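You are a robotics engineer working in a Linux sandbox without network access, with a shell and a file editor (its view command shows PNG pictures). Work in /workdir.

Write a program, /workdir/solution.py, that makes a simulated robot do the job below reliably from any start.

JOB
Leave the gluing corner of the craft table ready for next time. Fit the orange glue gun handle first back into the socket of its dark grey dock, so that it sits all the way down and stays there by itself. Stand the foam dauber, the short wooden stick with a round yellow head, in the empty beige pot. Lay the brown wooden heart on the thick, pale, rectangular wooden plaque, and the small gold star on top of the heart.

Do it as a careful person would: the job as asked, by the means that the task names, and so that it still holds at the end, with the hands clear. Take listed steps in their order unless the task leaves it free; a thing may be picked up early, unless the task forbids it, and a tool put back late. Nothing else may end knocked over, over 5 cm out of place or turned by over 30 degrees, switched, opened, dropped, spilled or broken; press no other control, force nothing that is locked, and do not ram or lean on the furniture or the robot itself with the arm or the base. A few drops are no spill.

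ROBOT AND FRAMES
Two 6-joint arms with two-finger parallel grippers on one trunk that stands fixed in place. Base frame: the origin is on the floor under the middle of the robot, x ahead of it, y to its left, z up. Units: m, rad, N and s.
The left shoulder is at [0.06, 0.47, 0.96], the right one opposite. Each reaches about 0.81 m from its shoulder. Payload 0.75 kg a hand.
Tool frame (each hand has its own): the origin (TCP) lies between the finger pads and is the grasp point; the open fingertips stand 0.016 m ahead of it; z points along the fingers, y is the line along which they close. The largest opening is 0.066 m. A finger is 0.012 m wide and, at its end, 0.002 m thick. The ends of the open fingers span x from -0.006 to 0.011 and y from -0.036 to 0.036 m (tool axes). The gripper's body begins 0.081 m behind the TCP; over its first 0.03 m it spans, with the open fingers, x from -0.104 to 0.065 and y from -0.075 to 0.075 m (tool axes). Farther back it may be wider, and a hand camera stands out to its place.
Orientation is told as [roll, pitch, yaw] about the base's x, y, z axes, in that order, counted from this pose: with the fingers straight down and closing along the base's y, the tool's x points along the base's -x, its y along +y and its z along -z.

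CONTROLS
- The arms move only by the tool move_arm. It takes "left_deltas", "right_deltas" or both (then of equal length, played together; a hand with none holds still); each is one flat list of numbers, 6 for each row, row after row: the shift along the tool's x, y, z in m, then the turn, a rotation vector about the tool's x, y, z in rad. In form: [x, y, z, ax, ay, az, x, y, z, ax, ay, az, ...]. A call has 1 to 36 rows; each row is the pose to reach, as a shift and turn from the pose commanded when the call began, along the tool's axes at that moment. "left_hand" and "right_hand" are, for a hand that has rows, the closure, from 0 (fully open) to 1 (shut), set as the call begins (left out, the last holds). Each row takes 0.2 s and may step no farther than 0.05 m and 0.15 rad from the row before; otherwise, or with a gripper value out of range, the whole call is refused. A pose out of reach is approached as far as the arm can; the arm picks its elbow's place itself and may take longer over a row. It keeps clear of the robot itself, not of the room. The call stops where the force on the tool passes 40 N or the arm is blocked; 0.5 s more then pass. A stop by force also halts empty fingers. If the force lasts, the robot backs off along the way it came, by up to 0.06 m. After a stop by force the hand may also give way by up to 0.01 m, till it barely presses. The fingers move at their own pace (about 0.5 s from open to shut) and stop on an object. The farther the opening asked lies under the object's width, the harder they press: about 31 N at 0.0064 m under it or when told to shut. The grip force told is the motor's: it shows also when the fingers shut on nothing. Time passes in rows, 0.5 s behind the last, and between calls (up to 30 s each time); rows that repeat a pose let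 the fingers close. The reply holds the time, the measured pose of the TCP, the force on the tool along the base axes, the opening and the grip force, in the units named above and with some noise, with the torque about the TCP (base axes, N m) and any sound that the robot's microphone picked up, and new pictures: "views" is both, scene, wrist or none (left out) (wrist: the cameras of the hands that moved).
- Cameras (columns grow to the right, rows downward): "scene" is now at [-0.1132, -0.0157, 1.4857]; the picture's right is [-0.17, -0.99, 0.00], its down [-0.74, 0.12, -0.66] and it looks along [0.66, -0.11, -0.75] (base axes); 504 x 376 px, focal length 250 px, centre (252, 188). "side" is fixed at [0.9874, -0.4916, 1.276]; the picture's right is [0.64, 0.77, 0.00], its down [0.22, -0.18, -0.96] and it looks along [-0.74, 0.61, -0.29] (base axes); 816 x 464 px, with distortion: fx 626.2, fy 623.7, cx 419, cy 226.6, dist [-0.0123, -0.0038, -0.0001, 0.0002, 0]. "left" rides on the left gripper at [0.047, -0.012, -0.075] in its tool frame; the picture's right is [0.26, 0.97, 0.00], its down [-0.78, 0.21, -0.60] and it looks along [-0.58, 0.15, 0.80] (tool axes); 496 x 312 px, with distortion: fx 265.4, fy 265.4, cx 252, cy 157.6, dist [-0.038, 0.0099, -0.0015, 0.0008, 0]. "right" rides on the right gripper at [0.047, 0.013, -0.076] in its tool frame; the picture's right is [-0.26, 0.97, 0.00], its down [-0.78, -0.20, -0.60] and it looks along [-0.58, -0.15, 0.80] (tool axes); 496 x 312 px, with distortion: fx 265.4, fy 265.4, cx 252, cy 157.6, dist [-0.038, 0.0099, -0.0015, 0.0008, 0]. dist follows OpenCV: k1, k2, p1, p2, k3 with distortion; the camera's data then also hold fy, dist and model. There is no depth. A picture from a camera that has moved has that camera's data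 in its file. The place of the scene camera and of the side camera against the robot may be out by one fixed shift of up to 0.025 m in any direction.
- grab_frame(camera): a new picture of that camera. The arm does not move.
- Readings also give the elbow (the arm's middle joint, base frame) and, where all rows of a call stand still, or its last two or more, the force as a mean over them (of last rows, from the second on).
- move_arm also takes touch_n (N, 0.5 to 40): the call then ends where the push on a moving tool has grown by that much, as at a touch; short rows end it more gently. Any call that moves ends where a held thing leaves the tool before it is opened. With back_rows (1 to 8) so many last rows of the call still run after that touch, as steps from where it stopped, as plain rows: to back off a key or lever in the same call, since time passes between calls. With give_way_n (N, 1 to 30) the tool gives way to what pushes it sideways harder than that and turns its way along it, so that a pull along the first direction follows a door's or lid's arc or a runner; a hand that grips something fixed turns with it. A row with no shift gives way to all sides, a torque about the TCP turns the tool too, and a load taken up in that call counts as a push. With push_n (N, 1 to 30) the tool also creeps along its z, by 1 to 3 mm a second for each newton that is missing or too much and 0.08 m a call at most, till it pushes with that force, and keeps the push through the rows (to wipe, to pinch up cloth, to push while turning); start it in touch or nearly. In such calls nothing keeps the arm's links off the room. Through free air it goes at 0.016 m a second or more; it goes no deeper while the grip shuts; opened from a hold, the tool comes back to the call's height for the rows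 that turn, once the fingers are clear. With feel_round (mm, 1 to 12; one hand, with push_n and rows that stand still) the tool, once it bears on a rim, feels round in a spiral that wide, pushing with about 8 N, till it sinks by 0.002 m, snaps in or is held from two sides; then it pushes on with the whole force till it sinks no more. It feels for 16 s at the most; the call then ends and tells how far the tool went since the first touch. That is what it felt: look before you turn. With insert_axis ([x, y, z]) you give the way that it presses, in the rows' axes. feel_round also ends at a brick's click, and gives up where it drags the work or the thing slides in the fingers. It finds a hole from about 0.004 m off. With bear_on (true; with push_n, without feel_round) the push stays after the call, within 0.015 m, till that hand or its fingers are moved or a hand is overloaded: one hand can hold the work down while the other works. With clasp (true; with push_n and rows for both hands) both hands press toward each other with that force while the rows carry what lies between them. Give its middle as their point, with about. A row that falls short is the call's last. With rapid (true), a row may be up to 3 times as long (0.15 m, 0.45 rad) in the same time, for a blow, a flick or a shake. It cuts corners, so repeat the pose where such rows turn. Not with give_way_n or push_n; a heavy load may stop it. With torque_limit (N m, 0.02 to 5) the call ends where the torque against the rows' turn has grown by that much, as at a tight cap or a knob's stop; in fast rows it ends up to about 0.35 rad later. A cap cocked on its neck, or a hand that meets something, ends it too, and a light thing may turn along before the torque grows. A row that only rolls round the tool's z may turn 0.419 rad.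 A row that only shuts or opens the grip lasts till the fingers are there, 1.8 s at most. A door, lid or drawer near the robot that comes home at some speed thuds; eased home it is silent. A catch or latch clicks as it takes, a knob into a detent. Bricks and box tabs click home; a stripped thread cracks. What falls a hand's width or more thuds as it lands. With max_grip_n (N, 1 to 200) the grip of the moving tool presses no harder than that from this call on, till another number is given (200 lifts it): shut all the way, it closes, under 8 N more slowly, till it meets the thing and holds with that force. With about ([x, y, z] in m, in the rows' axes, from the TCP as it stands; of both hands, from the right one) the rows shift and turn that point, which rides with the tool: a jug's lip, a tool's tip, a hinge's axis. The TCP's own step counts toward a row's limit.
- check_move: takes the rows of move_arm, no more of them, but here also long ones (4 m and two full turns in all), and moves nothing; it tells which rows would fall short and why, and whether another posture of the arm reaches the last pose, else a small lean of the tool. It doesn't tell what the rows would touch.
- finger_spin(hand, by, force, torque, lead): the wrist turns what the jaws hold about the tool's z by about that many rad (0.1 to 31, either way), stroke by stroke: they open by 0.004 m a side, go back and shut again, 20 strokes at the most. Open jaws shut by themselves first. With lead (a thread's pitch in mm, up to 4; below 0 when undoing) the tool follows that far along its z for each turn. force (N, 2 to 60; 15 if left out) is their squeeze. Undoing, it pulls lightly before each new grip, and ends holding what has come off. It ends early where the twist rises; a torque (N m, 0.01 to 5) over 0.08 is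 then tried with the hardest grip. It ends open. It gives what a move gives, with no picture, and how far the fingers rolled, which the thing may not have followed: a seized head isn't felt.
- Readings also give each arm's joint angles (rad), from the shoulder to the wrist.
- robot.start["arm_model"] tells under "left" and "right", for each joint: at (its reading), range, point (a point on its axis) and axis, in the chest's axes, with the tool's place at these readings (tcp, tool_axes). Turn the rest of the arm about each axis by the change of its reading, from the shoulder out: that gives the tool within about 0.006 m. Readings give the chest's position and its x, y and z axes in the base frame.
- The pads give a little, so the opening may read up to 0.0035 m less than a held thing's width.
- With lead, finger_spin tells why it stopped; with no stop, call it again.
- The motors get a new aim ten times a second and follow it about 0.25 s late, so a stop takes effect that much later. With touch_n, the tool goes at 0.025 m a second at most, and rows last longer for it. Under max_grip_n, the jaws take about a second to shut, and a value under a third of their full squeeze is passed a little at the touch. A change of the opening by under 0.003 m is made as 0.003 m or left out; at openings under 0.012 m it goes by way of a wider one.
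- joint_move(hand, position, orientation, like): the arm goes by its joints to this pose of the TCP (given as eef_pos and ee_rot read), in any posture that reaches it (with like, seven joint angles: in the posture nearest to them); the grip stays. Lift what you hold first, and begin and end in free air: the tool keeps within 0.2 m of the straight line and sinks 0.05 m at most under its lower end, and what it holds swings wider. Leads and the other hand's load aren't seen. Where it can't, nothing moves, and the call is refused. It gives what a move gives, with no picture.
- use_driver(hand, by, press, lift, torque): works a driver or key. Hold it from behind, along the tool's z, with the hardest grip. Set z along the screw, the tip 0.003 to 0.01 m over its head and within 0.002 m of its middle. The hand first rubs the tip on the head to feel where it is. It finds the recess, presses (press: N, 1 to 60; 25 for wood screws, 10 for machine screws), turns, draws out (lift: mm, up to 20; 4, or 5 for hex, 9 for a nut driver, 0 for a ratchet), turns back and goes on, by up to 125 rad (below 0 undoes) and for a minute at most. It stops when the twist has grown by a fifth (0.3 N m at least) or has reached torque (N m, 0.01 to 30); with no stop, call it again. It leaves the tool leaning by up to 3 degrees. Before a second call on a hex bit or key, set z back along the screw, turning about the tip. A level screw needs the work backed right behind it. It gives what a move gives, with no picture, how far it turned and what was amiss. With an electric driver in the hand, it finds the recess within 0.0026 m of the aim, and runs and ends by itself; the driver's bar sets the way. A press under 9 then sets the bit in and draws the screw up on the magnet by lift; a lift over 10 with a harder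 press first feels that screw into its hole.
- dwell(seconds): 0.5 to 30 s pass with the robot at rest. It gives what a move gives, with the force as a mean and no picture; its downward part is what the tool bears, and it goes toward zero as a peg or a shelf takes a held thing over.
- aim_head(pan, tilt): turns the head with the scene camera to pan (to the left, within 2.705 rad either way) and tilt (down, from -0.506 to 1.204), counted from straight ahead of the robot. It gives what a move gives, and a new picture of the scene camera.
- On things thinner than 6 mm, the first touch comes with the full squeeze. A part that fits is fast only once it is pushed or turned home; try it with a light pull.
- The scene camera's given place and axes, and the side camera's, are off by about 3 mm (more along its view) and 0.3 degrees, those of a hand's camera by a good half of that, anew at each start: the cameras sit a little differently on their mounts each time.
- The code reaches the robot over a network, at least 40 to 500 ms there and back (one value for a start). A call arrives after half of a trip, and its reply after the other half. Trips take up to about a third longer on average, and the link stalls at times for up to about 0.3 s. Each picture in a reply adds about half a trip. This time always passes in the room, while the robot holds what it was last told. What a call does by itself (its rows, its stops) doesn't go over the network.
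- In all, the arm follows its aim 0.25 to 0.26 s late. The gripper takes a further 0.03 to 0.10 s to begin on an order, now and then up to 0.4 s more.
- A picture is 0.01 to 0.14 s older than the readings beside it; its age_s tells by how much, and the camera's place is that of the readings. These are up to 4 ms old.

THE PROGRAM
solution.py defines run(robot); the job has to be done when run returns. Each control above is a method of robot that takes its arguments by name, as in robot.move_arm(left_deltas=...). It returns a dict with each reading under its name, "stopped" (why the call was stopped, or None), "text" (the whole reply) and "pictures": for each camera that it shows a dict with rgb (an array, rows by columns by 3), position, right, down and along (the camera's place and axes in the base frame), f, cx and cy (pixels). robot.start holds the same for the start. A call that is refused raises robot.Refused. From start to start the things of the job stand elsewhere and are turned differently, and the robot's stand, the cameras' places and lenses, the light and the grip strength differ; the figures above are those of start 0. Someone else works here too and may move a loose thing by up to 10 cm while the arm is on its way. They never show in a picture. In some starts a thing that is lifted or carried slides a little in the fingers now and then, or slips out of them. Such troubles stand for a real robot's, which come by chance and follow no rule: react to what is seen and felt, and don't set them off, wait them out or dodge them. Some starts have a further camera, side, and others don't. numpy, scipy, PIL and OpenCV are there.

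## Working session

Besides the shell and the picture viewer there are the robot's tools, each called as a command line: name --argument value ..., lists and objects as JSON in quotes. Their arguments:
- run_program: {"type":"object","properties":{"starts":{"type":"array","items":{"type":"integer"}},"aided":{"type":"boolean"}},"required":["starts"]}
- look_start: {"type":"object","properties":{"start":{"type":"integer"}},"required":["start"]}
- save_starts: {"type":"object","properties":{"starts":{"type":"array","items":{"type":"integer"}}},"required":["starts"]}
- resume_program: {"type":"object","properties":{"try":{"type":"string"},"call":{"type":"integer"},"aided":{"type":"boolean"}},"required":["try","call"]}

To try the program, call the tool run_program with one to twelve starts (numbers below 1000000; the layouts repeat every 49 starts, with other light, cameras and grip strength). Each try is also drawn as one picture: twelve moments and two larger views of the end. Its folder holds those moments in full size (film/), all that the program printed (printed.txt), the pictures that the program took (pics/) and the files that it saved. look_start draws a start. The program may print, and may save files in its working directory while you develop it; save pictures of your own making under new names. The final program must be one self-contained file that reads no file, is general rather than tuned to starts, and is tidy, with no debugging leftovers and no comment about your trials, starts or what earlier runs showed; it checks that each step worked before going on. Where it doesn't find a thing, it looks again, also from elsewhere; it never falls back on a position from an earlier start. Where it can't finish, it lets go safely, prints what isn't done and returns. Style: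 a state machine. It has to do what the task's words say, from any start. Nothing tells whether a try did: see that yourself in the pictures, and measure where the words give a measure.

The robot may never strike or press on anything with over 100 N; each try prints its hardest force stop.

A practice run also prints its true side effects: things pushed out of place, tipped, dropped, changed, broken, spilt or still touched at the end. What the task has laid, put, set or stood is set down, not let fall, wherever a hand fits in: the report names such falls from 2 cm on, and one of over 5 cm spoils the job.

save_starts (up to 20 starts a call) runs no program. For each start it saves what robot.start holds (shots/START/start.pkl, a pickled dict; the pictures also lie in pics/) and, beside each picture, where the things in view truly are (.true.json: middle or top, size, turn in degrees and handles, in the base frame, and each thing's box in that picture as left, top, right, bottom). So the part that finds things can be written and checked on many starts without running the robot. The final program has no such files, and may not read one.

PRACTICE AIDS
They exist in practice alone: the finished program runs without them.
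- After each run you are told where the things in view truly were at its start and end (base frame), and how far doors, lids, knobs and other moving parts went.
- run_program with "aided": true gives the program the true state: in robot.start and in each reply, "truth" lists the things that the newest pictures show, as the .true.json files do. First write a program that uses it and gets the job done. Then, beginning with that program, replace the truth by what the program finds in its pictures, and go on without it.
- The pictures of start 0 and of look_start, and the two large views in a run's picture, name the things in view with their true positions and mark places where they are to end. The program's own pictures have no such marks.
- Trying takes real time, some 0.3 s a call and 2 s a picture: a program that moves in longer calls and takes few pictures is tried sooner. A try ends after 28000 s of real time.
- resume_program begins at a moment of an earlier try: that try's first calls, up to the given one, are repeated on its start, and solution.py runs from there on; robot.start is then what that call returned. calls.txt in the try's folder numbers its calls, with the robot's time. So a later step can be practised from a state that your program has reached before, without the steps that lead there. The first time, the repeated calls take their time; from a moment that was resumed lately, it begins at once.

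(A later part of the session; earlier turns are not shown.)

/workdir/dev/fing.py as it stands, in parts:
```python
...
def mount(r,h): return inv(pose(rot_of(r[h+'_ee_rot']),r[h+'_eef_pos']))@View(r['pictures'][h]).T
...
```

View /workdir/pics/a2.png

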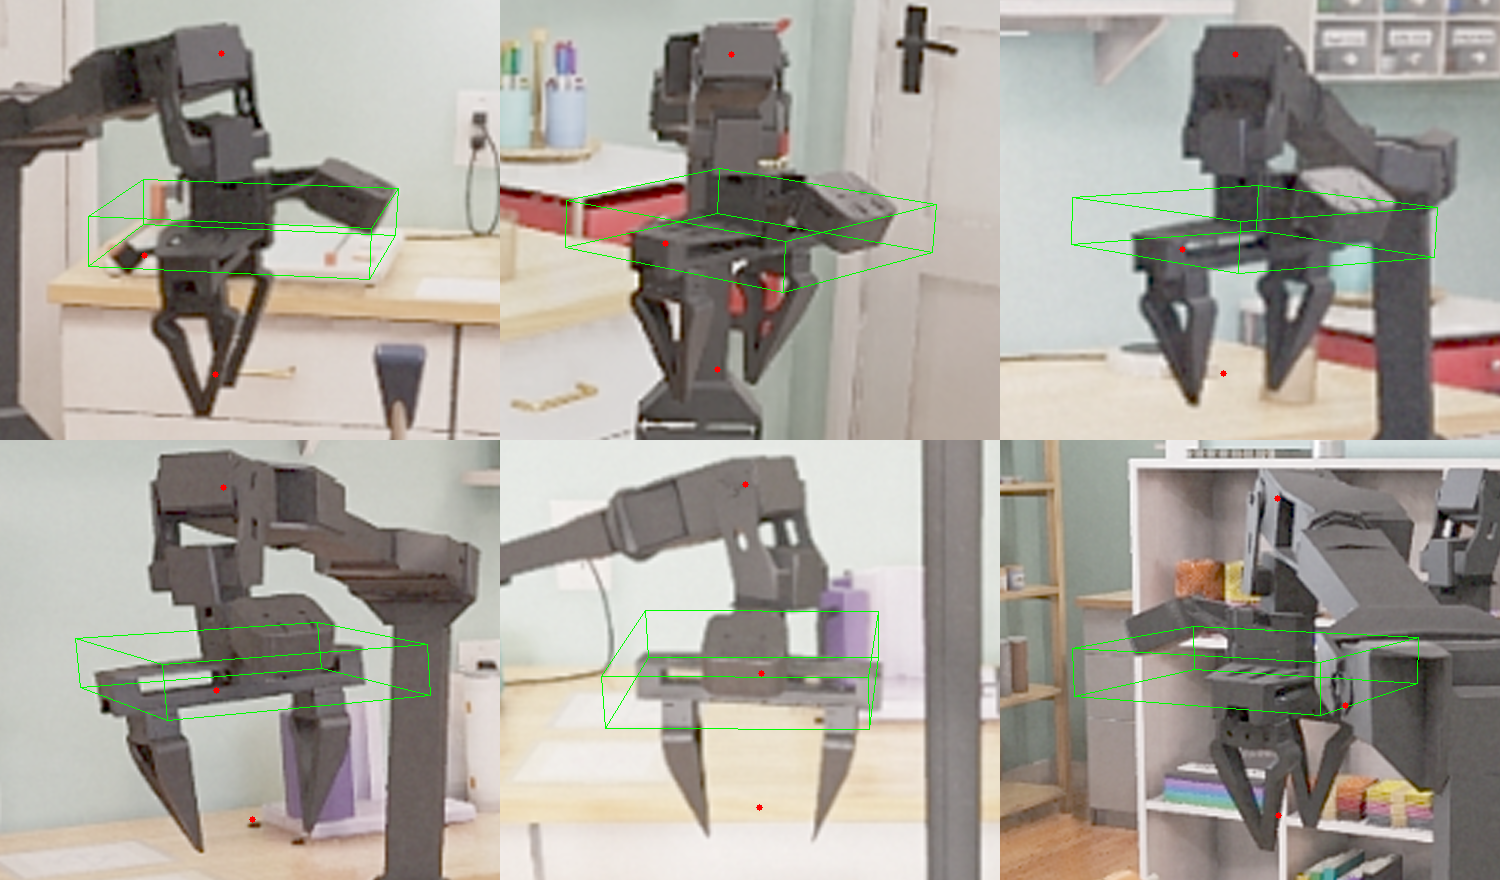

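```bash
mkdir -p /workdir/src; cd /workdir/src; cat > p1_geometry.py <<'E'
"""Tidies the gluing corner: gun into its dock, dauber into its pot, heart on the plaque, star on the heart.

The things are found by matching their known shapes to the edges and colours in the pictures.
One Kalman filter holds their poses together with the errors of the arms and cameras.
A state machine (class Job) takes the steps in order and checks each by touch and by sight.
"""
import copy
import itertools
import math
from collections import Counter, namedtuple

import cv2
import numpy as np
from numpy.linalg import inv, norm
from scipy.spatial import ConvexHull, cKDTree
from scipy.spatial.transform import Rotation

# ---------------------------------------------------------------------------------- geometry

X, Y, Z = np.eye(3)
DEG = math.pi / 180
TABLE = 0.86                                # height of the craft table
WORK_AREA = ((0.24, -0.38), (0.76, 0.38))   # the part of it that lies before the robot
SIDES = ('left', 'right')
OTHER = {'left': 'right', 'right': 'left'}


def unit(v):
    return v / np.maximum(norm(v, axis=-1, keepdims=True), 1e-12)


def turn(vector):
    """The pose that turns by a rotation vector."""
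    T = np.eye(4)
    T[:3, :3] = cv2.Rodrigues(np.array(vector, float))[0]
    return T


def shift(vector):
    T = np.eye(4)
    T[:3, 3] = vector
    return T


def apply(T, points):
    return np.asarray(points) @ T[:3, :3].T + T[:3, 3]


def nudge(T, step):
    """T shifted by step[:3] and turned about its own origin by step[3:], in its parent's axes."""
    out = turn(step[3:]) @ T
    out[:3, 3] = T[:3, 3] + step[:3]
    return out


def difference(A, B):
    """The step that nudges pose B into pose A."""
    R = A[:3, :3] @ B[:3, :3].T
    axis = np.array([R[2, 1] - R[1, 2], R[0, 2] - R[2, 0], R[1, 0] - R[0, 1]]) / 2
    sine = norm(axis)
    angle = math.atan2(sine, (np.trace(R) - 1) / 2)
    return np.concatenate([A[:3, 3] - B[:3, 3], axis * angle / max(sine, 1e-12)])


def angle_between(a, b):
    return math.acos(np.clip(unit(a) @ unit(b), -1, 1))


def grid(low, high, step):
    """Points at height zero that cover a rectangle."""
    xs, ys = (np.arange(a, b + 1e-9, step) for a, b in zip(low, high))
    return np.array([(x, y, 0.0) for x in xs for y in ys])


def corners(low, high):
    return np.array(list(itertools.product(*zip(low, high))), float)


def circle(axis, count):
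    """Unit vectors spread round an axis."""
    u = X if abs(axis[2]) > 0.9 else Z
    angles = (np.arange(count) + 0.5) * 2 * math.pi / count
    return np.outer(np.cos(angles), u) + np.outer(np.sin(angles), np.cross(axis, u))


class Solids:
    """A union of convex bodies, each given by its corners."""

    def __init__(self, bodies, spacing=0.008):
        planes = [np.unique(ConvexHull(body).equations.round(7), axis=0) for body in bodies]
        self.first = np.cumsum([0] + [len(p) for p in planes[:-1]])
        self.normals, self.offsets = np.hsplit(np.concatenate(planes), [3])
        self.frames = [self._frame(body, p, spacing) for body, p in zip(bodies, planes)]
        self.points = np.concatenate(self.frames)
        self.corners = np.concatenate(bodies)

    @staticmethod
    def _frame(body, planes, spacing):
        """Points along the edges of one body."""
        on_plane = np.abs(body @ planes[:, :3].T + planes[:, 3]) < 1e-6
        points = [body]
        for i, j in itertools.combinations(range(len(body)), 2):
            if (on_plane[i] & on_plane[j]).sum() >= 2:
                points.append(np.linspace(body[i], body[j], int(norm(body[i] - body[j]) / spacing) + 2)[1:-1])
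        return np.concatenate(points)

    def gap(self, points):
        """How far the nearest of the points stays outside, at least."""
        if len(points) == 0:
            return 1.0
        return np.maximum.reduceat(self.normals @ points.T + self.offsets, self.first).min()

    def hides(self, eye, points):
        """Which of the points lie behind a body as seen from the eye."""
        length = norm(eye - points, axis=1)
        rate = self.normals @ unit(eye - points).T
        cut = -(self.normals @ points.T + self.offsets + 0.0008) / np.where(abs(rate) < 1e-9, 1e-9, rate)
        enter = np.maximum.reduceat(np.where(rate <= -1e-9, cut, 0.002), self.first)
        leave = np.minimum.reduceat(np.where(rate > -1e-9, cut, length), self.first)
        return (np.maximum(enter, 0.002) < leave).any(0)


# ---------------------------------------------------------------------------------- the arms

SHOULDER = {'left': np.array([0.06, 0.47, 0.96]), 'right': np.array([0.06, -0.47, 0.96])}
UPPER_ARM, FOREARM, HAND = np.array([0.0595, 0, 0.3]), 0.3, 0.1997
FINGERS_DOWN = turn(math.pi * Y)
OPEN = 0.066
PARKED = np.array([0, -0.28, 1.40, 0, 2.02, 0])

UPPER_ARM_BODY = Solids([corners((-0.035, -0.045, 0.05), (0.035, 0.045, 0.3)),
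                         corners((-0.035, -0.05, 0.26), (0.09, 0.05, 0.335))], 0.03)
FOREARM_BODY = Solids([corners((-0.03, -0.045, -0.03), (0.03, 0.045, 0.19)),
                       corners((-0.035, -0.04, 0.19), (0.035, 0.04, 0.325))], 0.03)
HAND_BODY = Solids([corners((-0.030, -0.076, -0.098), (0.036, 0.076, -0.068)),
                    corners((-0.106, -0.030, -0.137), (-0.030, 0.030, -0.086)),
                    corners((0.036, -0.027, -0.097), (0.067, 0.027, -0.068)),
                    corners((-0.036, -0.036, -0.225), (0.036, 0.036, -0.098))], 0.015)
FINGER_TIP = np.array([(0.0083, 0, 0.016), (-0.0017, 0, 0.016)])
FINGER_BODY = Solids([np.vstack([FINGER_TIP, FINGER_TIP + 0.0025 * Y,
                                 [(0.0244, 0.0058, -0.042), (-0.0225, 0.0058, -0.042),
                                  (0.0198, 0.0272, -0.042), (-0.0170, 0.0272, -0.042)]]),
                      corners((-0.026, 0.0058, -0.070), (0.026, 0.028, -0.042)),
                      corners((0.026, 0.0058, -0.070), (0.034, 0.022, -0.052))], 0.004)


def link_poses(side, q):
    """The poses of upper arm, forearm and tool at the joint angles q."""
    upper = shift(SHOULDER[side]) @ turn(q[0] * Z) @ turn(q[1] * Y)
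    fore = upper @ shift(UPPER_ARM) @ turn(q[2] * Y)
    tool = fore @ shift(FOREARM * Z) @ turn(q[3] * Z) @ turn(q[4] * Y) @ turn(q[5] * Z) @ shift(HAND * Z)
    return upper, fore, tool


def tool_pose(side, q):
    return link_poses(side, q)[2]


def joint_angles(side, T):
    """The joint angles, elbow up, for one tool pose or an array of them."""
    wrist = T[..., :3, 3] - HAND * T[..., :3, 2] - SHOULDER[side]
    upper, offset = norm(UPPER_ARM), math.atan2(UPPER_ARM[0], UPPER_ARM[2])
    bend = np.arccos(np.clip(((wrist ** 2).sum(-1) - upper ** 2 - FOREARM ** 2) / (2 * upper * FOREARM), -1, 1))
    waist = np.arctan2(wrist[..., 1], wrist[..., 0])
    lean = (np.arctan2(norm(wrist[..., :2], axis=-1), wrist[..., 2])
            - np.arctan2(FOREARM * np.sin(bend), upper + FOREARM * np.cos(bend)))
    cw, sw, cp, sp = (f(a)[..., None] for a in (waist, lean + bend) for f in (np.cos, np.sin))
    ahead, across = cw * T[..., 0, :3] + sw * T[..., 1, :3], cw * T[..., 1, :3] - sw * T[..., 0, :3]
    below, along = cp * ahead - sp * T[..., 2, :3], sp * ahead + cp * T[..., 2, :3]
    return np.stack([waist, lean - offset, bend + offset, np.arctan2(across[..., 2], below[..., 2]),
                     np.arccos(np.clip(along[..., 2], -1, 1)), np.arctan2(along[..., 1], -along[..., 0])], -1)


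def strain(side, T, slack=0.0):
    """The cost of tool poses for the arm; infinite near the limits of its joints, less so with slack (rad)."""
    q = joint_angles(side, T)
    low = np.array([-1.9, -1.0, 0.70, -2.2, 0.40, -2.78]) - slack
    high = np.array([1.9, 1.08, 2.40, 2.2, 2.03, 2.78]) + slack
    near = np.maximum(np.maximum(low + 0.3 - q, q - high + 0.3), 0) / 0.3
    return np.where(((q >= low) & (q <= high)).all(-1), near ** 2 @ [1, 1, 2, 1, 1, 1], np.inf)


def finger_poses(tool, opening):
    """The poses of both fingers; the second is the mirror image of the first."""
    return [tool @ np.diag([1, sign, 1, 1]) @ shift(opening / 2 * Y) for sign in (1, -1)]


def arm_parts(side, q, opening):
    """Pairs of body and pose that make up an arm, the fingers last."""
    upper, fore, tool = link_poses(side, q)
    return [(UPPER_ARM_BODY, upper), (FOREARM_BODY, fore), (HAND_BODY, tool),
            *((FINGER_BODY, T) for T in finger_poses(tool, opening))]


E
cat > p2_shapes.py <<'E'
# ---------------------------------------------------------------------------------- the things

# Ranges of log brightness, log red/green and log green/blue, each against the table's colour.
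COLOURS = {
    'orange': ((-0.60, 0.15), (0.22, 0.95), (0.18, 0.90)),
    'black': ((-2.50, -0.75), (-0.25, 0.35), (-0.45, 0.20)),
    'grey': ((-1.50, -0.12), (-0.22, 0.14), (-0.45, 0.02)),
    'yellow': ((-0.80, 0.20), (-0.10, 0.40), (0.33, 1.40)),
    'gold': ((-0.80, 0.25), (-0.10, 0.50), (0.20, 1.40)),
    'beige': ((-0.90, 0.10), (0.02, 0.45), (0.05, 0.58)),
    'shade': ((-2.20, -0.35), (0.02, 0.45), (-0.08, 0.45)),
    'brown': ((-0.95, -0.08), (0.15, 0.65), (-0.08, 0.30)),
    'pale': ((-0.25, 0.20), (-0.06, 0.10), (-0.10, 0.14)),
}
SMOOTH, CREASE, TUBE = range(3)


class Shape:
    """A thing's bodies, sample points on its edges, and spots of known colour.

    An edge sample has a direction, the normals of the two faces that meet there and a radius of rounding.
    """

    def __init__(self, symmetry=1):
        self.symmetry = symmetry
        self.rests = [np.eye(4)]
        self._bodies, self._edges, self._spots = [], [], []

    def line(self, a, b, normal1, normal2, count, radius=0.0, kind=CREASE):
        for u in (np.arange(count) + 0.5) / max(count, 1):
            self._edges.append(np.r_[a + (b - a) * u, unit(b - a), normal1, normal2, radius, kind])

    def ring(self, centre, axis, size, count, radius=0.0, kind=SMOOTH, facing=1):
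        for out in circle(axis, count):
            self._edges.append(np.r_[centre + (size - radius) * out - radius * axis, np.cross(axis, out),
                                     axis, facing * out, radius, kind])

    def box(self, low, high, counts=(0, 0, 0), radius=0.0, kind=SMOOTH):
        low, high = np.array(low), np.array(high)
        self._bodies.append(corners(low + 0.2 * radius, high - 0.2 * radius))
        half = np.diag((high - low) / 2 - radius)
        for k, a, b in itertools.product(range(3), (-1, 1), (-1, 1)):
            u, v = a * half[k - 1], b * half[k - 2]
            middle = (low + high) / 2 + u + v
            self.line(middle - half[k], middle + half[k], unit(u), unit(v), counts[k], radius, kind)

    def rod(self, a, b, size, count=0, rim=(0, 0), radius=0.001):
        a, b = np.array(a), np.array(b)
        axis = unit(b - a)
        self._bodies.append(np.vstack([end + size * circle(axis, 12) for end in (a, b)]))
        for sign, end, samples in zip((-1, 1), (a, b), rim):
            self.line(a, b, sign * axis, 0 * axis, count, size, TUBE)
            self.ring(end, sign * axis, size, samples, radius)

    def outline(self, points, top, count, bottom=None):
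        """The upper, and maybe the lower, edges of a wall that runs anticlockwise through the points."""
        for a, b in zip(points, np.roll(points, -1, 0)):
            out = np.cross(unit(b - a), Z)
            self.line(a + top * Z, b + top * Z, Z, out, count)
            if bottom is not None:
                self.line(a + bottom * Z, b + bottom * Z, -Z, out, count, kind=SMOOTH)

    def slab(self, points, top):
        self._bodies.append(np.vstack([points, points + top * Z]))

    def spots(self, colour, points, depth=0.0):
        """Points that show in this colour; they lie up to depth under the surface."""
        self._spots += [np.r_[point, depth, list(COLOURS).index(colour)] for point in points]

    def finish(self):
        edges, spots = np.array(self._edges), np.array(self._spots)
        self.point, self.along, self.normal1, self.normal2 = np.hsplit(edges[:, :12], 4)
        self.radius, self.kind = edges[:, 12], edges[:, 13]
        self.spot, self.spot_depth, self.spot_colour = spots[:, :3], spots[:, 3], spots[:, 4].astype(int)
        self.solids = Solids(self._bodies)
        self.extent = norm(self.solids.points[:, :2], axis=1).max()
        return self

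    def contour(self, eye):
        """The points and directions of the edges that face the eye."""
        sight = unit(eye - self.point)
        a, b = (self.normal1 * sight).sum(1), (self.normal2 * sight).sum(1)
        tube, crease = self.kind == TUBE, (self.kind == CREASE) & (a > 0) & (b > 0)
        between, out = unit(self.normal1 + self.normal2), unit(np.cross(self.along, sight))
        out *= np.sign((np.where(tube[:, None], self.along, out) * between).sum(1))[:, None]
        points = self.point + self.radius[:, None] * np.where(crease[:, None], between, out)
        shown = tube | crease | (a * b < 0)
        return points[shown], self.along[shown]


def rectangle(x0, x1, half_width):
    return np.array([(x0, -half_width, 0), (x1, -half_width, 0), (x1, half_width, 0), (x0, half_width, 0)])


BARREL_HEIGHT, BARREL_RADIUS = 0.1186, 0.0188
SOCKET_FLOOR, SOCKET_RIM = 0.016, 0.042
POT_FLOOR, POT_RIM = 0.007, 0.080
LOBE_RADIUS, HEART_TOP, PLAQUE_TOP = 0.022, 0.010, 0.014
HEART_SQUARE = -0.0023 * Y


def gun_shape():
    """Origin under the middle of the foot, x toward the nozzle."""
    shape, z = Shape(), BARREL_HEIGHT
    shape.box((-0.025, -0.015, 0), (0.025, 0.015, 0.030), (8, 6, 4), 0.003)
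    shape.box((-0.0186, -0.0128, 0.028), (0.0168, 0.0128, z), (0, 0, 12), 0.007)
    shape.rod((-0.0398, 0, z), (0.0703, 0, z), BARREL_RADIUS, 16, (24, 24), 0.003)
    shape.box((0.027, -0.006, 0.060), (0.036, 0.006, 0.100))
    shape.rod((0.070, 0, z - 0.003), (0.084, 0, z - 0.003), 0.011)
    shape.rod((0.084, 0, z - 0.004), (0.098, 0, z - 0.004), 0.006)
    shape.rod((-0.085, 0, z), (-0.040, 0, z), 0.0055)
    shape.spots('orange', [(x, 0, z) for x in np.linspace(-0.03, 0.06, 9)], 0.03)
    shape.spots('orange', [(0, 0, h) for h in np.linspace(0.045, 0.09, 4)], 0.03)
    shape.spots('black', [(x, y, 0.015) for x in (-0.017, 0, 0.017) for y in (-0.007, 0.007)], 0.025)
    shape.rests += [shift(0.015 * Z) @ turn(sign * 88 * DEG * X) for sign in (1, -1)]
    return shape.finish()


def dock_shape():
    """Origin on the table under the middle of the socket, x toward the drip pad."""
    shape = Shape()
    shape.box((-0.0615, -0.0603, 0), (0.1403, 0.0603, 0.0115), (20, 12, 0), 0.003)
    shape.box((-0.0322, -0.0218, 0.004), (0.0322, 0.0218, SOCKET_RIM), (8, 6, 4), 0.003)
    shape.box((0.045, -0.053, 0.010), (0.075, -0.030, 0.026))
    shape.outline(rectangle(-0.0295, 0.0295, 0.019)[::-1], SOCKET_RIM, 7)
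    shape.outline(rectangle(0.067, 0.130, 0.030), 0.015, 8)
    shape.spots('orange', grid((0.08, -0.018), (0.12, 0.018), 0.018) + 0.015 * Z)
    shape.spots('grey', [(x, y, 0.013) for x in (-0.05, -0.01, 0.03, 0.09, 0.125) for y in (-0.046, 0.046)])
    shape.spots('black', [(x, 0, SOCKET_RIM) for x in (-0.015, 0, 0.015)])
    return shape.finish()


def dauber_shape():
    shape = Shape(symmetry=0)
    shape.rod((0, 0, 0), (0, 0, 0.0214), 0.0177, 4, (24, 24), 0.002)
    shape.rod((0, 0, 0.0214), (0, 0, 0.100), 0.0076, 16, (0, 12))
    shape.spots('yellow', 0.011 * circle(Z, 8) + 0.011 * Z, 0.022)
    shape.spots('beige', [h * Z for h in np.linspace(0.04, 0.094, 6)], 0.025)
    shape.rests.append(shift(0.0177 * Z) @ turn(97 * DEG * Y))
    return shape.finish()


def pot_shape():
    shape = Shape(symmetry=0)
    shape.rod((0, 0, 0), (0, 0, POT_RIM), 0.0274, 10, (0, 24))
    shape.ring(0 * Z, -Z, 0.0259, 24, 0.001)
    shape.ring(POT_RIM * Z, Z, 0.0243, 32, kind=CREASE, facing=-1)
    shape.spots('shade', 0.013 * circle(Z, 6) + POT_RIM * Z)
    shape.spots('beige', np.vstack([0.022 * circle(Z, 8) + h * Z for h in (0.015, 0.035)]), 0.012)
    return shape.finish()


def heart_shape():
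    """A square on its tip with two half discs; y points from the tip to the notch."""
    shape, r = Shape(), LOBE_RADIUS
    arc = np.radians(np.linspace(-45, 135, 15))
    lobe = np.c_[np.cos(arc), np.sin(arc), 0 * arc] * r + (X + Y) * r / math.sqrt(2)
    half = np.vstack([np.linspace(-math.sqrt(2) * r * Y, lobe[0], 9)[:-1], lobe])
    shape.outline(np.vstack([half, half[-2:0:-1] * (-1, 1, 1)]) + HEART_SQUARE, HEART_TOP, 1, bottom=0)
    for mirror in ((1, 1, 1), (-1, 1, 1)):
        shape.slab(np.vstack([lobe, half[0], lobe[0] * (-1, 1, 1)]) * mirror + HEART_SQUARE, HEART_TOP)
        shape.spots('brown', (0.7 * half[1:-2:4] * mirror) + HEART_SQUARE + HEART_TOP * Z)
    return shape.finish()


def plaque_shape():
    shape = Shape(symmetry=2)
    shape.box((-0.0546, -0.0422, 0), (0.0546, 0.0422, PLAQUE_TOP), (16, 12, 0), 0.001, CREASE)
    shape.spots('pale', grid((-0.045, -0.03), (0.045, 0.03), 0.03) + PLAQUE_TOP * Z)
    return shape.finish()


def star_shape():
    """One of the five tips points along y."""
    shape = Shape(symmetry=5)
    angles = np.radians(90 + 36 * np.arange(10))
    points = np.c_[np.cos(angles), np.sin(angles), 0 * angles] * np.tile([0.0182, 0.009], 5)[:, None]
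    shape.outline(points, 0.004, 3, bottom=0)
    for k in range(0, 10, 2):
        shape.slab(np.array([points[k - 1], points[k], points[k + 1], -0.3 * points[k]]), 0.004)
    shape.spots('gold', np.vstack([0.4 * points[::2], 0 * Z]) + 0.004 * Z)
    return shape.finish()


SHAPES = {'dock': dock_shape(), 'gun': gun_shape(), 'heart': heart_shape(), 'pot': pot_shape(),
          'dauber': dauber_shape(), 'plaque': plaque_shape(), 'star': star_shape()}

# A step puts a thing on a support, with its origin at seat in the support's frame. It is lifted by
# rise on its way there and counts as done within play of the seat.
Step = namedtuple('Step', 'thing support seat rise play words')
STEPS = (
    Step('gun', 'dock', SOCKET_FLOOR * Z, 0.050, 0.007, 'the glue gun in its dock'),
    Step('dauber', 'pot', POT_FLOOR * Z, 0.095, 0.018, 'the foam dauber in the pot'),
    Step('heart', 'plaque', PLAQUE_TOP * Z, 0.035, 0.014, 'the heart on the plaque'),
    Step('star', 'heart', HEART_TOP * Z + 0.002 * Y, 0.030, 0.011, 'the star on the heart'),
)

# ---------------------------------------------------------------------------------- grasps

# Tool poses in a thing's frame with their costs; the openings to come and to go with; the range of
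# widths that a good hold reads; and the squeeze.
Grasps = namedtuple('Grasps', 'poses costs opening release widths force')
PAD = np.array([0.003, 0, 0.004])


def pinch(heading, tilt, flip):
    """The tool pointing down, its tip swung by tilt toward the heading, and maybe turned half round."""
    return turn(heading * Z) @ turn(-tilt * Y) @ FINGERS_DOWN @ turn(flip * math.pi * Z)


def flat_pinch(point, heading, tilt, flip):
    """A pinch that has the lowest corners of the fingertips at the height of the point, on either side of it."""
    tool = pinch(heading, tilt, flip)
    tip = apply(tool, FINGER_TIP)
    low = tip[np.argmin(tip[:, 2])]
    contact = low + (tip.mean(0) - low) * max(1 - abs(tilt) / (50 * DEG), 0)
    return shift(point - (contact[0], contact[1], low[2])) @ tool


def gun_grasps():
    """Across the barrel, with the shut fingers clear of handle and trigger."""
    keep_off = np.vstack([SHAPES['gun'].solids.frames[k] for k in (1, 3)])
    keep_off = keep_off[keep_off[:, 2] < BARREL_HEIGHT - 0.016]
    for x, pitch, roll, flip in itertools.product(np.arange(-0.025, 0.056, 0.01), range(-70, 71, 10),
                                                  (0, -12, 12, -24, 24, -36, 36, -70, 70, -85, 85), (0, 1)):
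        tool = (shift((x, 0, BARREL_HEIGHT)) @ turn(roll * DEG * X) @ pinch(0, pitch * DEG, flip)
                @ shift(-PAD + 0.007 * Z))
        if all(FINGER_BODY.gap(apply(inv(T), keep_off)) > 0.001 for T in finger_poses(tool, 2 * BARREL_RADIUS)):
            yield tool, ((x - 0.01) / 0.03) ** 2 + (pitch / 55) ** 2 + min((roll / 30) ** 2, 3) + 0.3 * flip


def dauber_grasps():
    """Across the stick near its end."""
    for heading, tilt, flip in itertools.product(range(0, 360, 15), (0, 10, 20, 30, 40, 50, 60, 70, 80), (0, 1)):
        yield (shift(0.088 * Z) @ pinch(heading * DEG, tilt * DEG, flip) @ shift(-PAD - 0.002 * Z),
               ((tilt - 10) / 35) ** 2 + 0.6 * flip)


def heart_grasps():
    """Across one lobe, as the whole heart is wider than the fingers open."""
    for sign, skew, tilt, flip in itertools.product((1, -1), (5, 15), range(-40, 41, 5), (0, 1)):
        axis = np.array([sign, 1, 0]) / math.sqrt(2)
        point = HEART_SQUARE + axis * (LOBE_RADIUS + 0.0095 - 0.00035 * skew) + 0.0015 * Z
        yield (flat_pinch(point, math.atan2(1, sign) - sign * skew * DEG, tilt * DEG, flip),
               (tilt / 25) ** 2 + skew / 30 + 0.5 * flip)


def star_grasps():
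    """Into two notches, with one tip on one side of the fingers and two on the other."""
    for tip, tilt, flip in itertools.product(range(5), range(-40, 41, 5), (0, 1)):
        yield (turn(tip * 72 * DEG * Z) @ flat_pinch(-0.0045 * Y, 90 * DEG, tilt * DEG, flip),
               (tilt / 20) ** 2 + 0.5 * flip)


def grasp_set(name, candidates, opening, *rest):
    """Those of the candidates in which the open hand is clear of the thing itself."""
    points = SHAPES[name].solids.points
    kept = [(tool, cost) for tool, cost in candidates
            if HAND_BODY.gap(apply(inv(tool), points)) > 0.007
            and all(FINGER_BODY.gap(apply(inv(T), points)) > 0.003 for T in finger_poses(tool, opening))]
    return Grasps(*(np.array(column) for column in zip(*kept)), opening, *rest)


GRASPS = {'gun': grasp_set('gun', gun_grasps(), OPEN, OPEN, (0.028, 0.044), 200),
          'dauber': grasp_set('dauber', dauber_grasps(), 0.058, 0.034, (0.008, 0.020), 200),
          'heart': grasp_set('heart', heart_grasps(), OPEN, 0.060, (0.034, 0.054), 200),
          'star': grasp_set('star', star_grasps(), 0.054, 0.042, (0.012, 0.036), 15)}


E
cat > /workdir/dev/lib.py <<'E'
import sys,pickle,json,glob,os,time,types
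sys.dont_write_bytecode=True
def source(upto=9): return ''.join(open(f).read() for f in sorted(glob.glob('/workdir/src/p[1-%d]*.py'%upto)))
open('/tmp/sol.py','w').write(source()); sys.path.insert(0,'/tmp')
import sol; from sol import *
np.set_printoptions(precision=3,suppress=True,linewidth=200)
NAMES={'gun':'glue gun','dock':'glue dock','dauber':'foam dauber','pot':'stir stick pot','heart':'wooden heart','plaque':'pine plaque','star':'star charm'}
def truth_poses(things):
    T={t['name']:t for t in things}; o={}
    for k,n in NAMES.items():
        if n not in T: continue
        t=T[n]; c=np.array(t.get('centre',t.get('top'))); a=math.radians(t['yaw']); z=t['foot_top_z'][0] if k!='dock' else .86
        if k in('gun','dock'): a-=math.pi/2
        o[k]=shift(np.r_[c[:2],z])@turn(a*Z)@shift({'gun':-.0065*X,'star':-.0015*Y}.get(k,0*X))
    return o
def load(s):
    d=pickle.load(open(f'/workdir/shots/{s}/start.pkl','rb')); th=[]
    for f in glob.glob(f'/workdir/shots/{s}/pics/*.true.json'): th+=json.load(open(f))['things']
    return d,truth_poses(th)
E
cd /workdir; time python -c "
import sys; sys.path.insert(0,'dev')
from lib import *
print({k:(len(g.poses)) for k,g in GRASPS.items()},{k:len(s.solids.points) for k,s in SHAPES.items()},len(FINGER_BODY.points),len(FINGER_BODY.normals))
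for s in range(3):
  d,W=load(s)
  for h in SIDES:
    T=np.eye(4);T[:3,:3]=Rotation.from_euler('xyz',d[h+'_ee_rot']).as_matrix()@FINGERS_DOWN[:3,:3];T[:3,3]=d[h+'_eef_pos']
    q=joint_angles(h,T);print(q,d[h+'_joint angles'],difference(tool_pose(h,q),T).round(6).max())
for b in (.7,.6,.55,.5): print(b,norm(link_poses('left',[0,0,b,0,0,0])[1]@[0,0,.3,1]-np.r_[SHOULDER['left'],1]))
print([ (j['range']) for j in d['arm_model']['left']['joints']] if 'joints' in d['arm_model']['left'] else d['arm_model']['left'])
a=43.9e-3;q=a/2**.5;print(1e-3-(1.5*q+a/2)/2+q)
"
```

```text
{'gun': 995, 'dauber': 432, 'heart': 120, 'star': 170} {'dock': 276, 'gun': 524, 'heart': 162, 'pot': 168, 'dauber': 204, 'plaque': 104, 'star': 80} 290 20
[-1.065  0.465  0.68  -0.     2.01  -1.063] [1.065, 0.466, 0.0, 0.679, 0.0, 2.011, 1.063] -0.0
[0.864 0.082 1.244 0.002 1.821 0.863] [0.866, 0.082, 0.0, 1.243, 0.002, 1.824, 0.862] -0.0
[-1.041  0.172  1.125  0.     1.855 -1.039] [1.04, 0.173, 0.0, 1.124, 0.0, 1.855, 1.038] -0.0
[-0.739 -0.265  1.651  0.001  1.782 -0.736] [-0.738, -0.265, 0.0, 1.651, 0.0, 1.782, -0.737] -0.0
[-1.038  0.161  1.049  0.     1.942 -1.036] [1.038, 0.161, 0.0, 1.049, 0.0, 1.943, 1.037] -0.0
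[ 1.043  0.195  1.093 -0.     1.864  1.043] [1.042, 0.195, 0.0, 1.091, 0.002, 1.866, 1.04] 0.0
0.7 0.5866944819457512
0.6 0.5935136030319312
0.55 0.596367837868153
0.5 0.5988493991551107
{'at': [1.03795, 0.16074, 0.0, 1.04912, 0.00035, 1.94308, 1.03655], 'range': [[-3.05433, 3.05433], [-1.81514, 1.22173], [0.0, 0.0], [0.03491, 3.10669], [-3.05433, 3.05433], [-1.8326, 2.19911], [-3.05433, 3.05433]], 'point': [[0.06, 0.47, -0.048], [0.06, 0.47, 0.0], [0.06, 0.47, 0.0], [0.1143, 0.378, 0.2866], [0.2093, 0.2169, 0.3572], [0.2568, 0.1363, 0.3926], [0.2562, 0.1373, 0.2878]], 'axis': [[0.0, 0.0, -1.0], [0.8613, 0.508, 0.0], [0.0, 0.0, 0.0], [0.8613, 0.508, 0.0], [-0.4753, 0.8058, -0.3532], [0.8614, 0.5079, -0.0003], [0.0059, -0.0095, 0.9999]], 'slides': [False, False, False, False, False, False, False], 'tcp': [0.2557, 0.1382, 0.1928], 'tool_axes': [[-1.0, 0.0006, 0.0051], [0.0006, 1.0, 0.0095], [-0.0051, 0.0095, -0.9999]]}
-0.00221450307647764
real	0m1.892s
user	0m1.831s
sys	0m0.085s
```

```bash
cd /workdir/src; sed -i 's/HEART_SQUARE = -0.0023/HEART_SQUARE = -0.0022/' p2_shapes.py; cat > p5_planning.py <<'E'
# ---------------------------------------------------------------------------------- planning

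# In the dock's frame: the rest of the table, with its tall tools, and the dock's cord.
KEEP_OUT = Solids([corners((-0.6, -1.0, 0), (0.36, -0.33, 0.25)), corners((-0.5, -0.1, 0), (-0.08, 0.1, 0.11))], 1.0)
STAND_OFF = 0.07

# One carry: a hand, its grasp, the poses in which the thing may end, and whether that is only a stop on the way.
Leg = namedtuple('Leg', 'side grasp goals relay')


class Clutter:
    """What one arm, and the thing that it holds, must keep clear of."""

    def __init__(self, world, side, poses, held=None):
        self.side, self.held = side, held
        self.points = np.vstack([apply(T, SHAPES[name].solids.points) for name, T in poses.items()] + [-Z])
        other = np.vstack([apply(T, body.points) for body, T in world.arm(OTHER[side], with_load=True)])
        self.other_arm = cKDTree(other)
        self.into_dock = inv(world.thing('dock')) if 'dock' in world.known else None

    def gap(self, q, opening, floor=0.0):
        """The least clearance at joint angles q; floor is the height from which it counts for fingers and load."""
        parts = arm_parts(self.side, q, opening)
        heights = [0.03, 0.08, max(floor, 0.015), floor, floor]
        if self.held:
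            parts.append((SHAPES[self.held[0]].solids, parts[2][1] @ self.held[1]))
            heights.append(floor)
        gaps = []
        for (body, T), height in zip(parts, heights):
            points = apply(T, body.points[::3])
            near = self.points[norm(self.points - points.mean(0), axis=1) < 0.22]
            gaps += [body.gap((near - T[:3, 3]) @ T[:3, :3]), apply(T, body.corners)[:, 2].min() - TABLE - height,
                     self.other_arm.query(points[::2], distance_upper_bound=0.1)[0].min() - 0.035]
            if self.into_dock is not None:
                gaps.append(KEEP_OUT.gap(apply(self.into_dock, points)))
        return min(gaps)

    def gap_at(self, tool, opening, floor=-1.0):
        return self.gap(joint_angles(self.side, tool), opening, floor)


def backed_off(tool, distance):
    """Tool poses moved back and up, in the plane between the fingers."""
    up = Z - tool[..., :3, 1] * tool[..., 2:3, 1]
    out = tool.copy()
    out[..., :3, 3] += distance * unit(up - tool[..., :3, 2])
    return out


def reach_cost(side, tool, rise):
    """The strain of working at tool poses: there, lifted, and backed off."""
    return (strain(side, tool) + 0.3 * strain(side, shift(rise * Z) @ tool, 0.03)
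            + 0.2 * strain(side, backed_off(tool, STAND_OFF), 0.03))


def goal_poses(step, support):
    """The poses in which the step's thing may end; the gun's nozzle belongs over the drip pad."""
    yaws = [0] if step.thing == 'gun' else range(0, 360, 10)
    return np.array([support @ shift(step.seat) @ turn(yaw * DEG * Z) for yaw in yaws])


def lowest_first(costs, count):
    """The indices of the lowest finite costs."""
    order = np.argsort(costs, axis=None)[:count]
    return [np.unravel_index(k, costs.shape) for k in order if np.isfinite(costs.flat[k])]


class CarryPlanner:
    """Chooses hand and grasp for a step, with a stop for a new grasp where one carry can't do it."""

    def __init__(self, world, step):
        self.world, self.step, self.name, self.grasps = world, step, step.thing, GRASPS[step.thing]
        others = world.things(without=(step.thing, step.support))
        self.clutter = {side: Clutter(world, side, others) for side in SIDES}
        self.support = world.thing(step.support)
        self.support_points = apply(self.support, SHAPES[step.support].solids.points)

    def crowding(self, side, thing, tool, opening, least=0.005):
        """The cost of having little room round the hand at a thing's place; infinite if it would touch."""
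        lowest = min(apply(T, FINGER_BODY.corners)[:, 2].min() for T in finger_poses(tool, opening))
        if lowest < TABLE - 0.002:
            return np.inf
        gap = 1.0
        own = apply(thing, SHAPES[self.name].solids.points)
        for pose in (tool, backed_off(tool, 0.012), backed_off(tool, 0.035), backed_off(tool, STAND_OFF)):
            parts = [(FINGER_BODY, T) for T in finger_poses(pose, opening)] + [(HAND_BODY, pose)]
            rests_on = self.support_points[self.support_points[:, 2] > thing[2, 3] + 0.003]
            gap = min(gap, self.clutter[side].gap_at(pose, opening),
                      *(body.gap(apply(inv(T), rests_on)) + 0.003 for body, T in parts))
            if gap < least or min(body.gap(apply(inv(T), own)) for body, T in parts) < 0.001:
                return np.inf
        return (max(0.025 - gap, 0) / 0.011) ** 2

    def best_end(self, side, grasp, poses, opening, least=0.005):
        """The cost and the pose of the easiest of several places for a thing that is held in this grasp."""
        costs = reach_cost(side, poses @ grasp, self.step.rise)
        best = (np.inf, None)
        for k in lowest_first(costs, 14):
            if costs[k] < best[0]:
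                cost = costs[k] + self.crowding(side, poses[k], poses[k] @ grasp, opening, least)
                best = min(best, (cost, poses[k]), key=lambda option: option[0])
        return best

    def workable(self, side, poses, opening, costs, count):
        """The costs of the best grasps that this hand can use at one of the poses; infinite for the rest."""
        reach = reach_cost(side, poses[:, None] @ self.grasps.poses, self.step.rise).min(0)
        result = np.full(len(reach), np.inf)
        for k, in lowest_first(reach + costs, 8 * count):
            result[k] = costs[k] + self.best_end(side, self.grasps.poses[k], poses, opening)[0]
            if np.isfinite(result).sum() == count:
                break
        return result

    def plan(self, shunned=()):
        """The next leg, or None; shunned lists hands and grasps that have failed."""
        now, goals = self.world.thing(self.name)[None], goal_poses(self.step, self.support)
        costs = {side: self.grasps.costs.copy() for side in SIDES}
        for side, grasp in shunned:
            costs[side] += 2.0 * (norm(self.grasps.poses[:, :3, :3] - grasp[:3, :3], axis=(1, 2)) < 0.5)
        best = (np.inf, None)
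        for side in SIDES:
            pick = costs[side] + reach_cost(side, now @ self.grasps.poses, self.step.rise)
            place = reach_cost(side, goals[:, None] @ self.grasps.poses, self.step.rise).min(0)
            for k, in lowest_first(pick + place, 60):
                grasp = self.grasps.poses[k]
                if pick[k] + place[k] < best[0]:
                    cost = pick[k] + self.crowding(side, now[0], now[0] @ grasp, self.grasps.opening)
                    if cost < best[0]:
                        cost += self.best_end(side, grasp, goals, self.grasps.release)[0]
                    best = min(best, (cost, Leg(side, grasp, goals, False)), key=lambda option: option[0])
        if best[0] > 6:
            best = min(best, self.plan_relay(now, goals, costs), key=lambda option: option[0])
        self.cost = best[0]
        return best[1]

    def free_stops(self, rests):
        """Poses on the bare table that leave the thing some room."""
        points = np.vstack([self.clutter['left'].points, self.support_points])
        solids = SHAPES[self.name].solids
        yaws = np.array([turn(yaw * DEG * Z) for yaw in range(0, 360, 15)])
        stops = []
        for spot, rest in itertools.product(self.world.bare_spots(self.name), rests):
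            near = points[norm(points[:, :2] - spot[:2], axis=1) < SHAPES[self.name].extent + 0.06]
            stops += [T for T in shift(spot) @ yaws @ rest if solids.gap(apply(inv(T), near)) > 0.015]
        return np.array(stops).reshape(-1, 4, 4)

    def plan_relay(self, now, goals, costs):
        """The cost of two legs by way of a stop on the table, and the first of them."""
        stops, poses, rise = self.free_stops([np.eye(4)]), self.grasps.poses, self.step.rise
        ends = ((now, self.grasps.opening, self.grasps.release), (goals, self.grasps.release, self.grasps.opening))
        options, tables = [], []
        for places, opening, _ in ends:
            found = [(side, k, cost) for side in SIDES
                     for k, cost in enumerate(self.workable(side, places, opening, costs[side], 40)) if cost < np.inf]
            if not found or not len(stops):
                return np.inf, None
            options.append(found)
            tables.append(np.array([cost + reach_cost(side, stops @ poses[k], rise) for side, k, cost in found]))
        bound = tables[0].min(0) + tables[1].min(0)
        best = (np.inf, None)
        for s, in lowest_first(bound, 80):
            if bound[s] >= best[0]:
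                break
            halves = [min(((table[o, s] + self.crowding(found[o][0], stops[s], stops[s] @ poses[found[o][1]], end[2]), o)
                           for o, in lowest_first(table[:, s], 4)))
                      for found, table, end in zip(options, tables, ends)]
            side, k, _ = options[0][halves[0][1]]
            turned = np.array([stops[s] @ turn(yaw * DEG * Z) for yaw in (0, -5, 5)])
            best = min(best, (halves[0][0] + halves[1][0], Leg(side, poses[k], turned, True)),
                       key=lambda option: option[0])
        return best


def joint_path(vias, step):
    """Joint angles along straight pieces between the vias, no more than step apart."""
    pieces = [np.linspace(a, b, int(norm((b - a) * [1, 1, 0.7, 0.4, 0.4, 0.3]) / step) + 2)[1:]
              for a, b in zip(vias, vias[1:])]
    return np.vstack(pieces)


def find_route(clutter, start, goal, opening, floor):
    """A free way between two postures, as a list of vias: straight, over the top, or round about."""
    need = min(0.022, clutter.gap(start, opening, floor) - 0.003, clutter.gap(goal, opening, floor) - 0.003)
    lift, draw = np.array([0, -1, 0, 0, 0.5, 0]), np.array([0, -1, 1, 0, 0, 0])
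    ways = [[]]
    for a in (0.06, 0.12, 0.2, 0.3, 0.45, 0.6):
        for up in (lift, (lift + draw) / 2, draw):
            ways += [[(start + goal) / 2 + a * up], [start + a * up, goal + a * up]]
    chance = np.random.default_rng(0)
    for _ in range(40):
        ways.append([q + chance.uniform(0, 0.5) * lift + chance.normal(0, 0.15, 6) for q in (start, goal)])
    for way in ways:
        path = joint_path([start, *way, goal], 0.035)
        easy = all(np.isfinite(strain(clutter.side, tool_pose(clutter.side, q), 0.12)) for q in way)
        if easy and all(clutter.gap(q, opening, floor) >= need for q in np.vstack([path[2::5], path])):
            return [start, *way, goal]
    return None


def viewpoints(world, side, target, distance, elevation, avoid=None):
    """Tool poses from which this hand's camera has a free view of the target, the best first."""
    cameras, costs = [], []
    for far, rise, heading in itertools.product(distance * np.array([0.85, 1, 1.2, 1.45]), range(20, 90, 10),
                                                range(0, 360, 15)):
        outward = turn(heading * DEG * Z) @ turn((90 + rise) * DEG * Y)
        for roll in range(0, 360, 30):
            cameras.append(shift(target) @ outward @ shift(-far * Z) @ turn(roll * DEG * Z) @ turn(-5 * DEG * X))
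            again = 0 if avoid is None else 4 * max(outward[:3, 2] @ avoid - 0.6, 0) / 0.4
            costs.append((math.log(far / distance) / 0.25) ** 2 + ((rise - elevation) / 20) ** 2 + again)
    cameras = np.array(cameras)
    tools = cameras @ inv(world.mount[side])
    travel = norm((joint_angles(side, tools) - world.joints(side)) * [0.5, 0.5, 0.5, 0.4, 0.4, 0.4], axis=1)
    costs = np.array(costs) + strain(side, tools) + travel
    clutter = Clutter(world, side, world.things())
    screens = [(SHAPES[name].solids, T) for name, T in world.things().items()] + world.arm(OTHER[side])
    screens = [(body, inv(T)) for body, T in screens if body.gap(apply(inv(T), target[None])) > 0.02]
    aims = target + np.vstack([0.02 * circle(Z, 4), 0 * Z])
    for k, in lowest_first(costs, 400):
        eye = cameras[k][:3, 3]
        hidden = np.any([body.hides(apply(T, eye), apply(T, aims)) for body, T in screens], axis=0)
        if hidden.sum() <= 1 and clutter.gap_at(tools[k], OPEN, floor=0.06) > 0.035:
            yield tools[k]


E
cat > /workdir/dev/plan0.py <<'E'
import sys; sys.path.insert(0,'/workdir/dev')
from lib import *
class FW:
    def __init__(s,W):
        s.W=dict(W); s.known=set(W); s.q={h:PARKED for h in SIDES}
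    def thing(s,n): return s.W[n]
    def things(s,without=()): return {k:v for k,v in s.W.items() if k not in without}
    def arm(s,h,with_load=False): return arm_parts(h,s.q[h],OPEN)
    def bare_spots(s,name):
        G=grid(*WORK_AREA,.025)+TABLE*Z; L=apply(inv(s.W['dock']),G)
        return list(G[(L[:,1]<.25)&(L[:,1]>-.1)&(L[:,0]<.29)&(L[:,0]>-.03)])
def desc(T,g):
    t=T@g; z=t[:3,2]; return 'tilt %2.0f'%np.degrees(np.arccos(-z[2]))
for s in map(int,sys.argv[1:]) if sys.argv[1:] else range(40):
    d,W=load(s)
    if len(W)<7: print(s,'missing',set(NAMES)-set(W)); continue
    w=FW(W); o='%2d '%s; t0=time.time()
    for st in STEPS:
        for it in range(3):
            P=CarryPlanner(w,st); leg=P.plan()
            if leg is None: o+='| %s NONE '%st.thing; break
            c,T=P.best_end(leg.side,leg.grasp,leg.goals,P.grasps.release); q=joint_angles(leg.side,T@leg.grasp)
            o+='| %s %s %.1f %s%s '%(st.thing[:3],leg.side[0],P.cost,desc(T,leg.grasp),'f' if abs(q[5])>1.7 else '')
            if st.thing=='gun': g=leg.grasp; o+='x%.0f r%.0f '%(g[0,3]*1000,np.degrees(np.arcsin(g[2,1])))
            if leg.relay: o+='-> %.2f %.2f %.0f '%(T[0,3],T[1,3],np.degrees(np.arctan2(T[1,0],T[0,0])))
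            w.W[st.thing]=T
            if not leg.relay: break
    print(o,'%.0fs'%(time.time()-t0),flush=True)
E
cd /workdir; timeout 550 python dev/plan0.py
```

```text
 0 | gun r 2.8 tilt 38 x9 r-24 -> 0.44 0.02 105 | gun l 1.8 tilt 54f x25 r24 | dau l 1.7 tilt 10 | hea r 0.3 tilt 10f | sta r 0.1 tilt  5  7s
 1 | gun l 4.8 tilt 66 x41 r36 | dau l 1.7 tilt 20 | hea r 0.2 tilt  0f | sta r 2.7 tilt 30  3s
 2 | gun l 4.3 tilt 66f x34 r-36 | dau l 1.6 tilt  0 | hea r 1.2 tilt 25 | sta r 1.7 tilt 25  3s
 3 | gun r 4.5 tilt 10 x18 r0 -> 0.49 -0.25 90 | gun r 4.4 tilt 41 x57 r-36 | dau l 3.8 tilt 50 | hea r 0.3 tilt  5 | sta r 0.0 tilt  0  1s
 4 | gun l 2.6 tilt 54 x21 r24 | dau l 1.7 tilt 10 | hea r 0.5 tilt 10 | sta l 2.3 tilt 25  3s
 5 | gun l 4.8 tilt 66 x41 r36 | dau l 1.7 tilt 10 | hea r 1.0 tilt  5f | sta r 1.0 tilt 10f  5s
 6 | gun l 4.3 tilt 66f x34 r-36 | dau l 1.6 tilt  0f | hea r 0.6 tilt 15 | sta r 0.5 tilt  5  5s
 7 | gun l 4.8 tilt 66 x41 r36 | dau l 1.6 tilt  0 | hea r 0.4 tilt  5 | sta r 0.7 tilt  0  5s
 8 | gun r 3.2 tilt 38f x9 r-24 -> 0.44 -0.10 120 | gun l 2.3 tilt 54 x21 r-24 | dau l 1.7 tilt 20 | hea r 0.7 tilt  5f | sta r 0.1 tilt  0f  6s
 9 | gun l 4.3 tilt 66f x34 r-36 | dau l 1.9 tilt 30f | hea r 0.3 tilt  5 | sta r 0.1 tilt  5  3s
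10 | gun l 4.3 tilt 66f x34 r-36 | dau l 1.6 tilt  0f | hea l 5.6 tilt 30 -> 0.34 -0.00 135 | hea r 0.2 tilt  0 | sta r 0.1 tilt  5  5s
11 | gun l 4.3 tilt 66f x34 r-36 | dau l 1.6 tilt  0 | hea r 1.2 tilt 25f | sta r 0.7 tilt 15  5s
12 | gun r 4.5 tilt 10 x18 r0 -> 0.42 -0.15 120 | gun r 4.4 tilt 41 x57 r-36 | dau l 3.8 tilt 50 | hea r 0.6 tilt 15f | sta r 0.0 tilt  0  2s
13 | gun r 4.5 tilt 10 x18 r0 -> 0.42 -0.25 105 | gun r 4.4 tilt 41 x57 r-36 | dau l 3.4 tilt 50 | hea r 0.9 tilt 20f | sta r 0.0 tilt  0  2s
14 | gun l 4.3 tilt 66f x34 r-36 | dau l 1.6 tilt  0 | hea r 0.8 tilt 20f | sta r 2.3 tilt 30  5s
15 | gun l 4.3 tilt 66f x34 r-36 | dau l 1.6 tilt  0f | hea r 3.1 tilt 30 | sta r 1.0 tilt 20  4s
16 | gun l 4.5 tilt 63f x44 r-24 | dau l 2.4 tilt 40f | hea r 0.7 tilt  5 | sta r 0.8 tilt 10  2s
17 | gun l 2.1 tilt 54f x25 r-24 | dau l 1.6 tilt  0 | hea r 1.6 tilt 30f | sta r 0.7 tilt 15  5s
18 | gun l 1.5 tilt 51f x25 r-12 | dau l 1.6 tilt  0 | hea l 0.8 tilt  5 | sta r 1.1 tilt 15  5s
19 | gun l 4.3 tilt 66f x34 r-36 | dau l 1.6 tilt  0 | hea r 0.2 tilt  5 | sta r 0.1 tilt  5f  5s
20 | gun r 2.8 tilt 38f x9 r-24 -> 0.42 -0.10 160 | gun l 2.0 tilt 51f x35 r12 | dau l 1.7 tilt 10 | hea r 0.2 tilt  0 | sta r 0.0 tilt  0  6s
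21 | gun l 4.3 tilt 66f x34 r-36 | dau l 1.6 tilt  0f | hea r 0.5 tilt 10 | sta r 0.0 tilt  0f  4s
22 | gun r 4.8 tilt 52 x-1 r-36 -> 0.39 0.10 70 | gun l 2.0 tilt 54f x25 r24 | dau l 1.9 tilt 30 | hea r 0.8 tilt  5 | sta r 0.9 tilt 15  3s
23 | gun l 4.8 tilt 66 x41 r36 | dau l 1.7 tilt 10 | hea r 1.1 tilt 10f | sta r 0.3 tilt 10  3s
24 | gun l 4.3 tilt 66f x34 r-36 | dau l 1.6 tilt  0f | hea r 0.3 tilt  5f | sta r 0.7 tilt 15  4s
25 | gun l 2.1 tilt 54f x25 r-24 | dau l 1.6 tilt  0 | hea l 1.7 tilt 20 | sta r 0.3 tilt 10  4s
26 | gun r 5.6 tilt 46f x-1 r-36 -> 0.39 -0.00 160 | gun l 4.0 tilt 63 x31 r-24 | dau l 2.1 tilt 30 | hea r 0.6 tilt 15f | sta r 0.8 tilt 15  2s
27 | gun l 2.1 tilt 54f x25 r-24 | dau l 1.6 tilt  0 | hea r 1.3 tilt 25 | sta r 1.0 tilt 20  3s
28 | gun r 2.8 tilt 38 x9 r-24 -> 0.34 0.07 105 | gun l 1.8 tilt 54f x25 r24 | dau l 1.7 tilt 20 | hea r 0.2 tilt  5f | sta r 0.0 tilt  0  4s
29 | gun l 2.1 tilt 54f x25 r-24 | dau l 1.6 tilt  0 | hea l 1.3 tilt 20 | sta r 0.1 tilt  5  3s
30 | gun r 2.9 tilt 38f x9 r-24 -> 0.42 -0.08 160 | gun l 2.0 tilt 51f x35 r12 | dau l 1.7 tilt 20 | hea r 0.2 tilt  5f | sta r 0.4 tilt 10f  4s
31 | gun l 4.8 tilt 66 x41 r36 | dau l 1.7 tilt 10 | hea r 1.2 tilt  5 | sta r 0.2 tilt  5  3s
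32 | gun l 4.8 tilt 66 x41 r36 | dau l 1.7 tilt  0f | hea r 0.7 tilt  5 | sta r 0.6 tilt 15  3s
33 | gun l 2.1 tilt 54f x25 r-24 | dau l 1.6 tilt  0 | hea l 2.0 tilt 10f | sta r 1.6 tilt 25  4s
34 | gun l 4.8 tilt 66 x41 r36 | dau l 1.7 tilt 10f | hea r 0.2 tilt  0f | sta r 0.6 tilt 15  3s
35 | gun r 5.3 tilt 41f x-1 r-36 -> 0.39 0.02 160 | gun l 3.4 tilt 70 x43 r12 | dau l 3.3 tilt 50f | hea r 0.2 tilt  0 | sta r 0.1 tilt  5f  3s
36 | gun r 4.5 tilt 10 x18 r0 -> 0.39 -0.20 75 | gun r 4.4 tilt 41 x57 r-36 | dau l 2.6 tilt 40 | hea r 0.4 tilt 10f | sta r 0.0 tilt  0  2s
37 | gun l 4.8 tilt 66 x41 r36 | dau l 1.7 tilt 10 | hea r 1.0 tilt  0f | sta r 0.0 tilt  0f  3s
38 | gun r 4.8 tilt 52f x-1 r-36 -> 0.52 -0.05 120 | gun l 2.2 tilt 54f x25 r24 | dau l 1.7 tilt 10 | hea r 1.6 tilt 30 | sta r 1.7 tilt 10f  4s
39 | gun l 4.3 tilt 66f x34 r-36 | dau l 1.6 tilt  0 | hea r 1.1 tilt 15 | sta r 0.5 tilt 10f  3s
```

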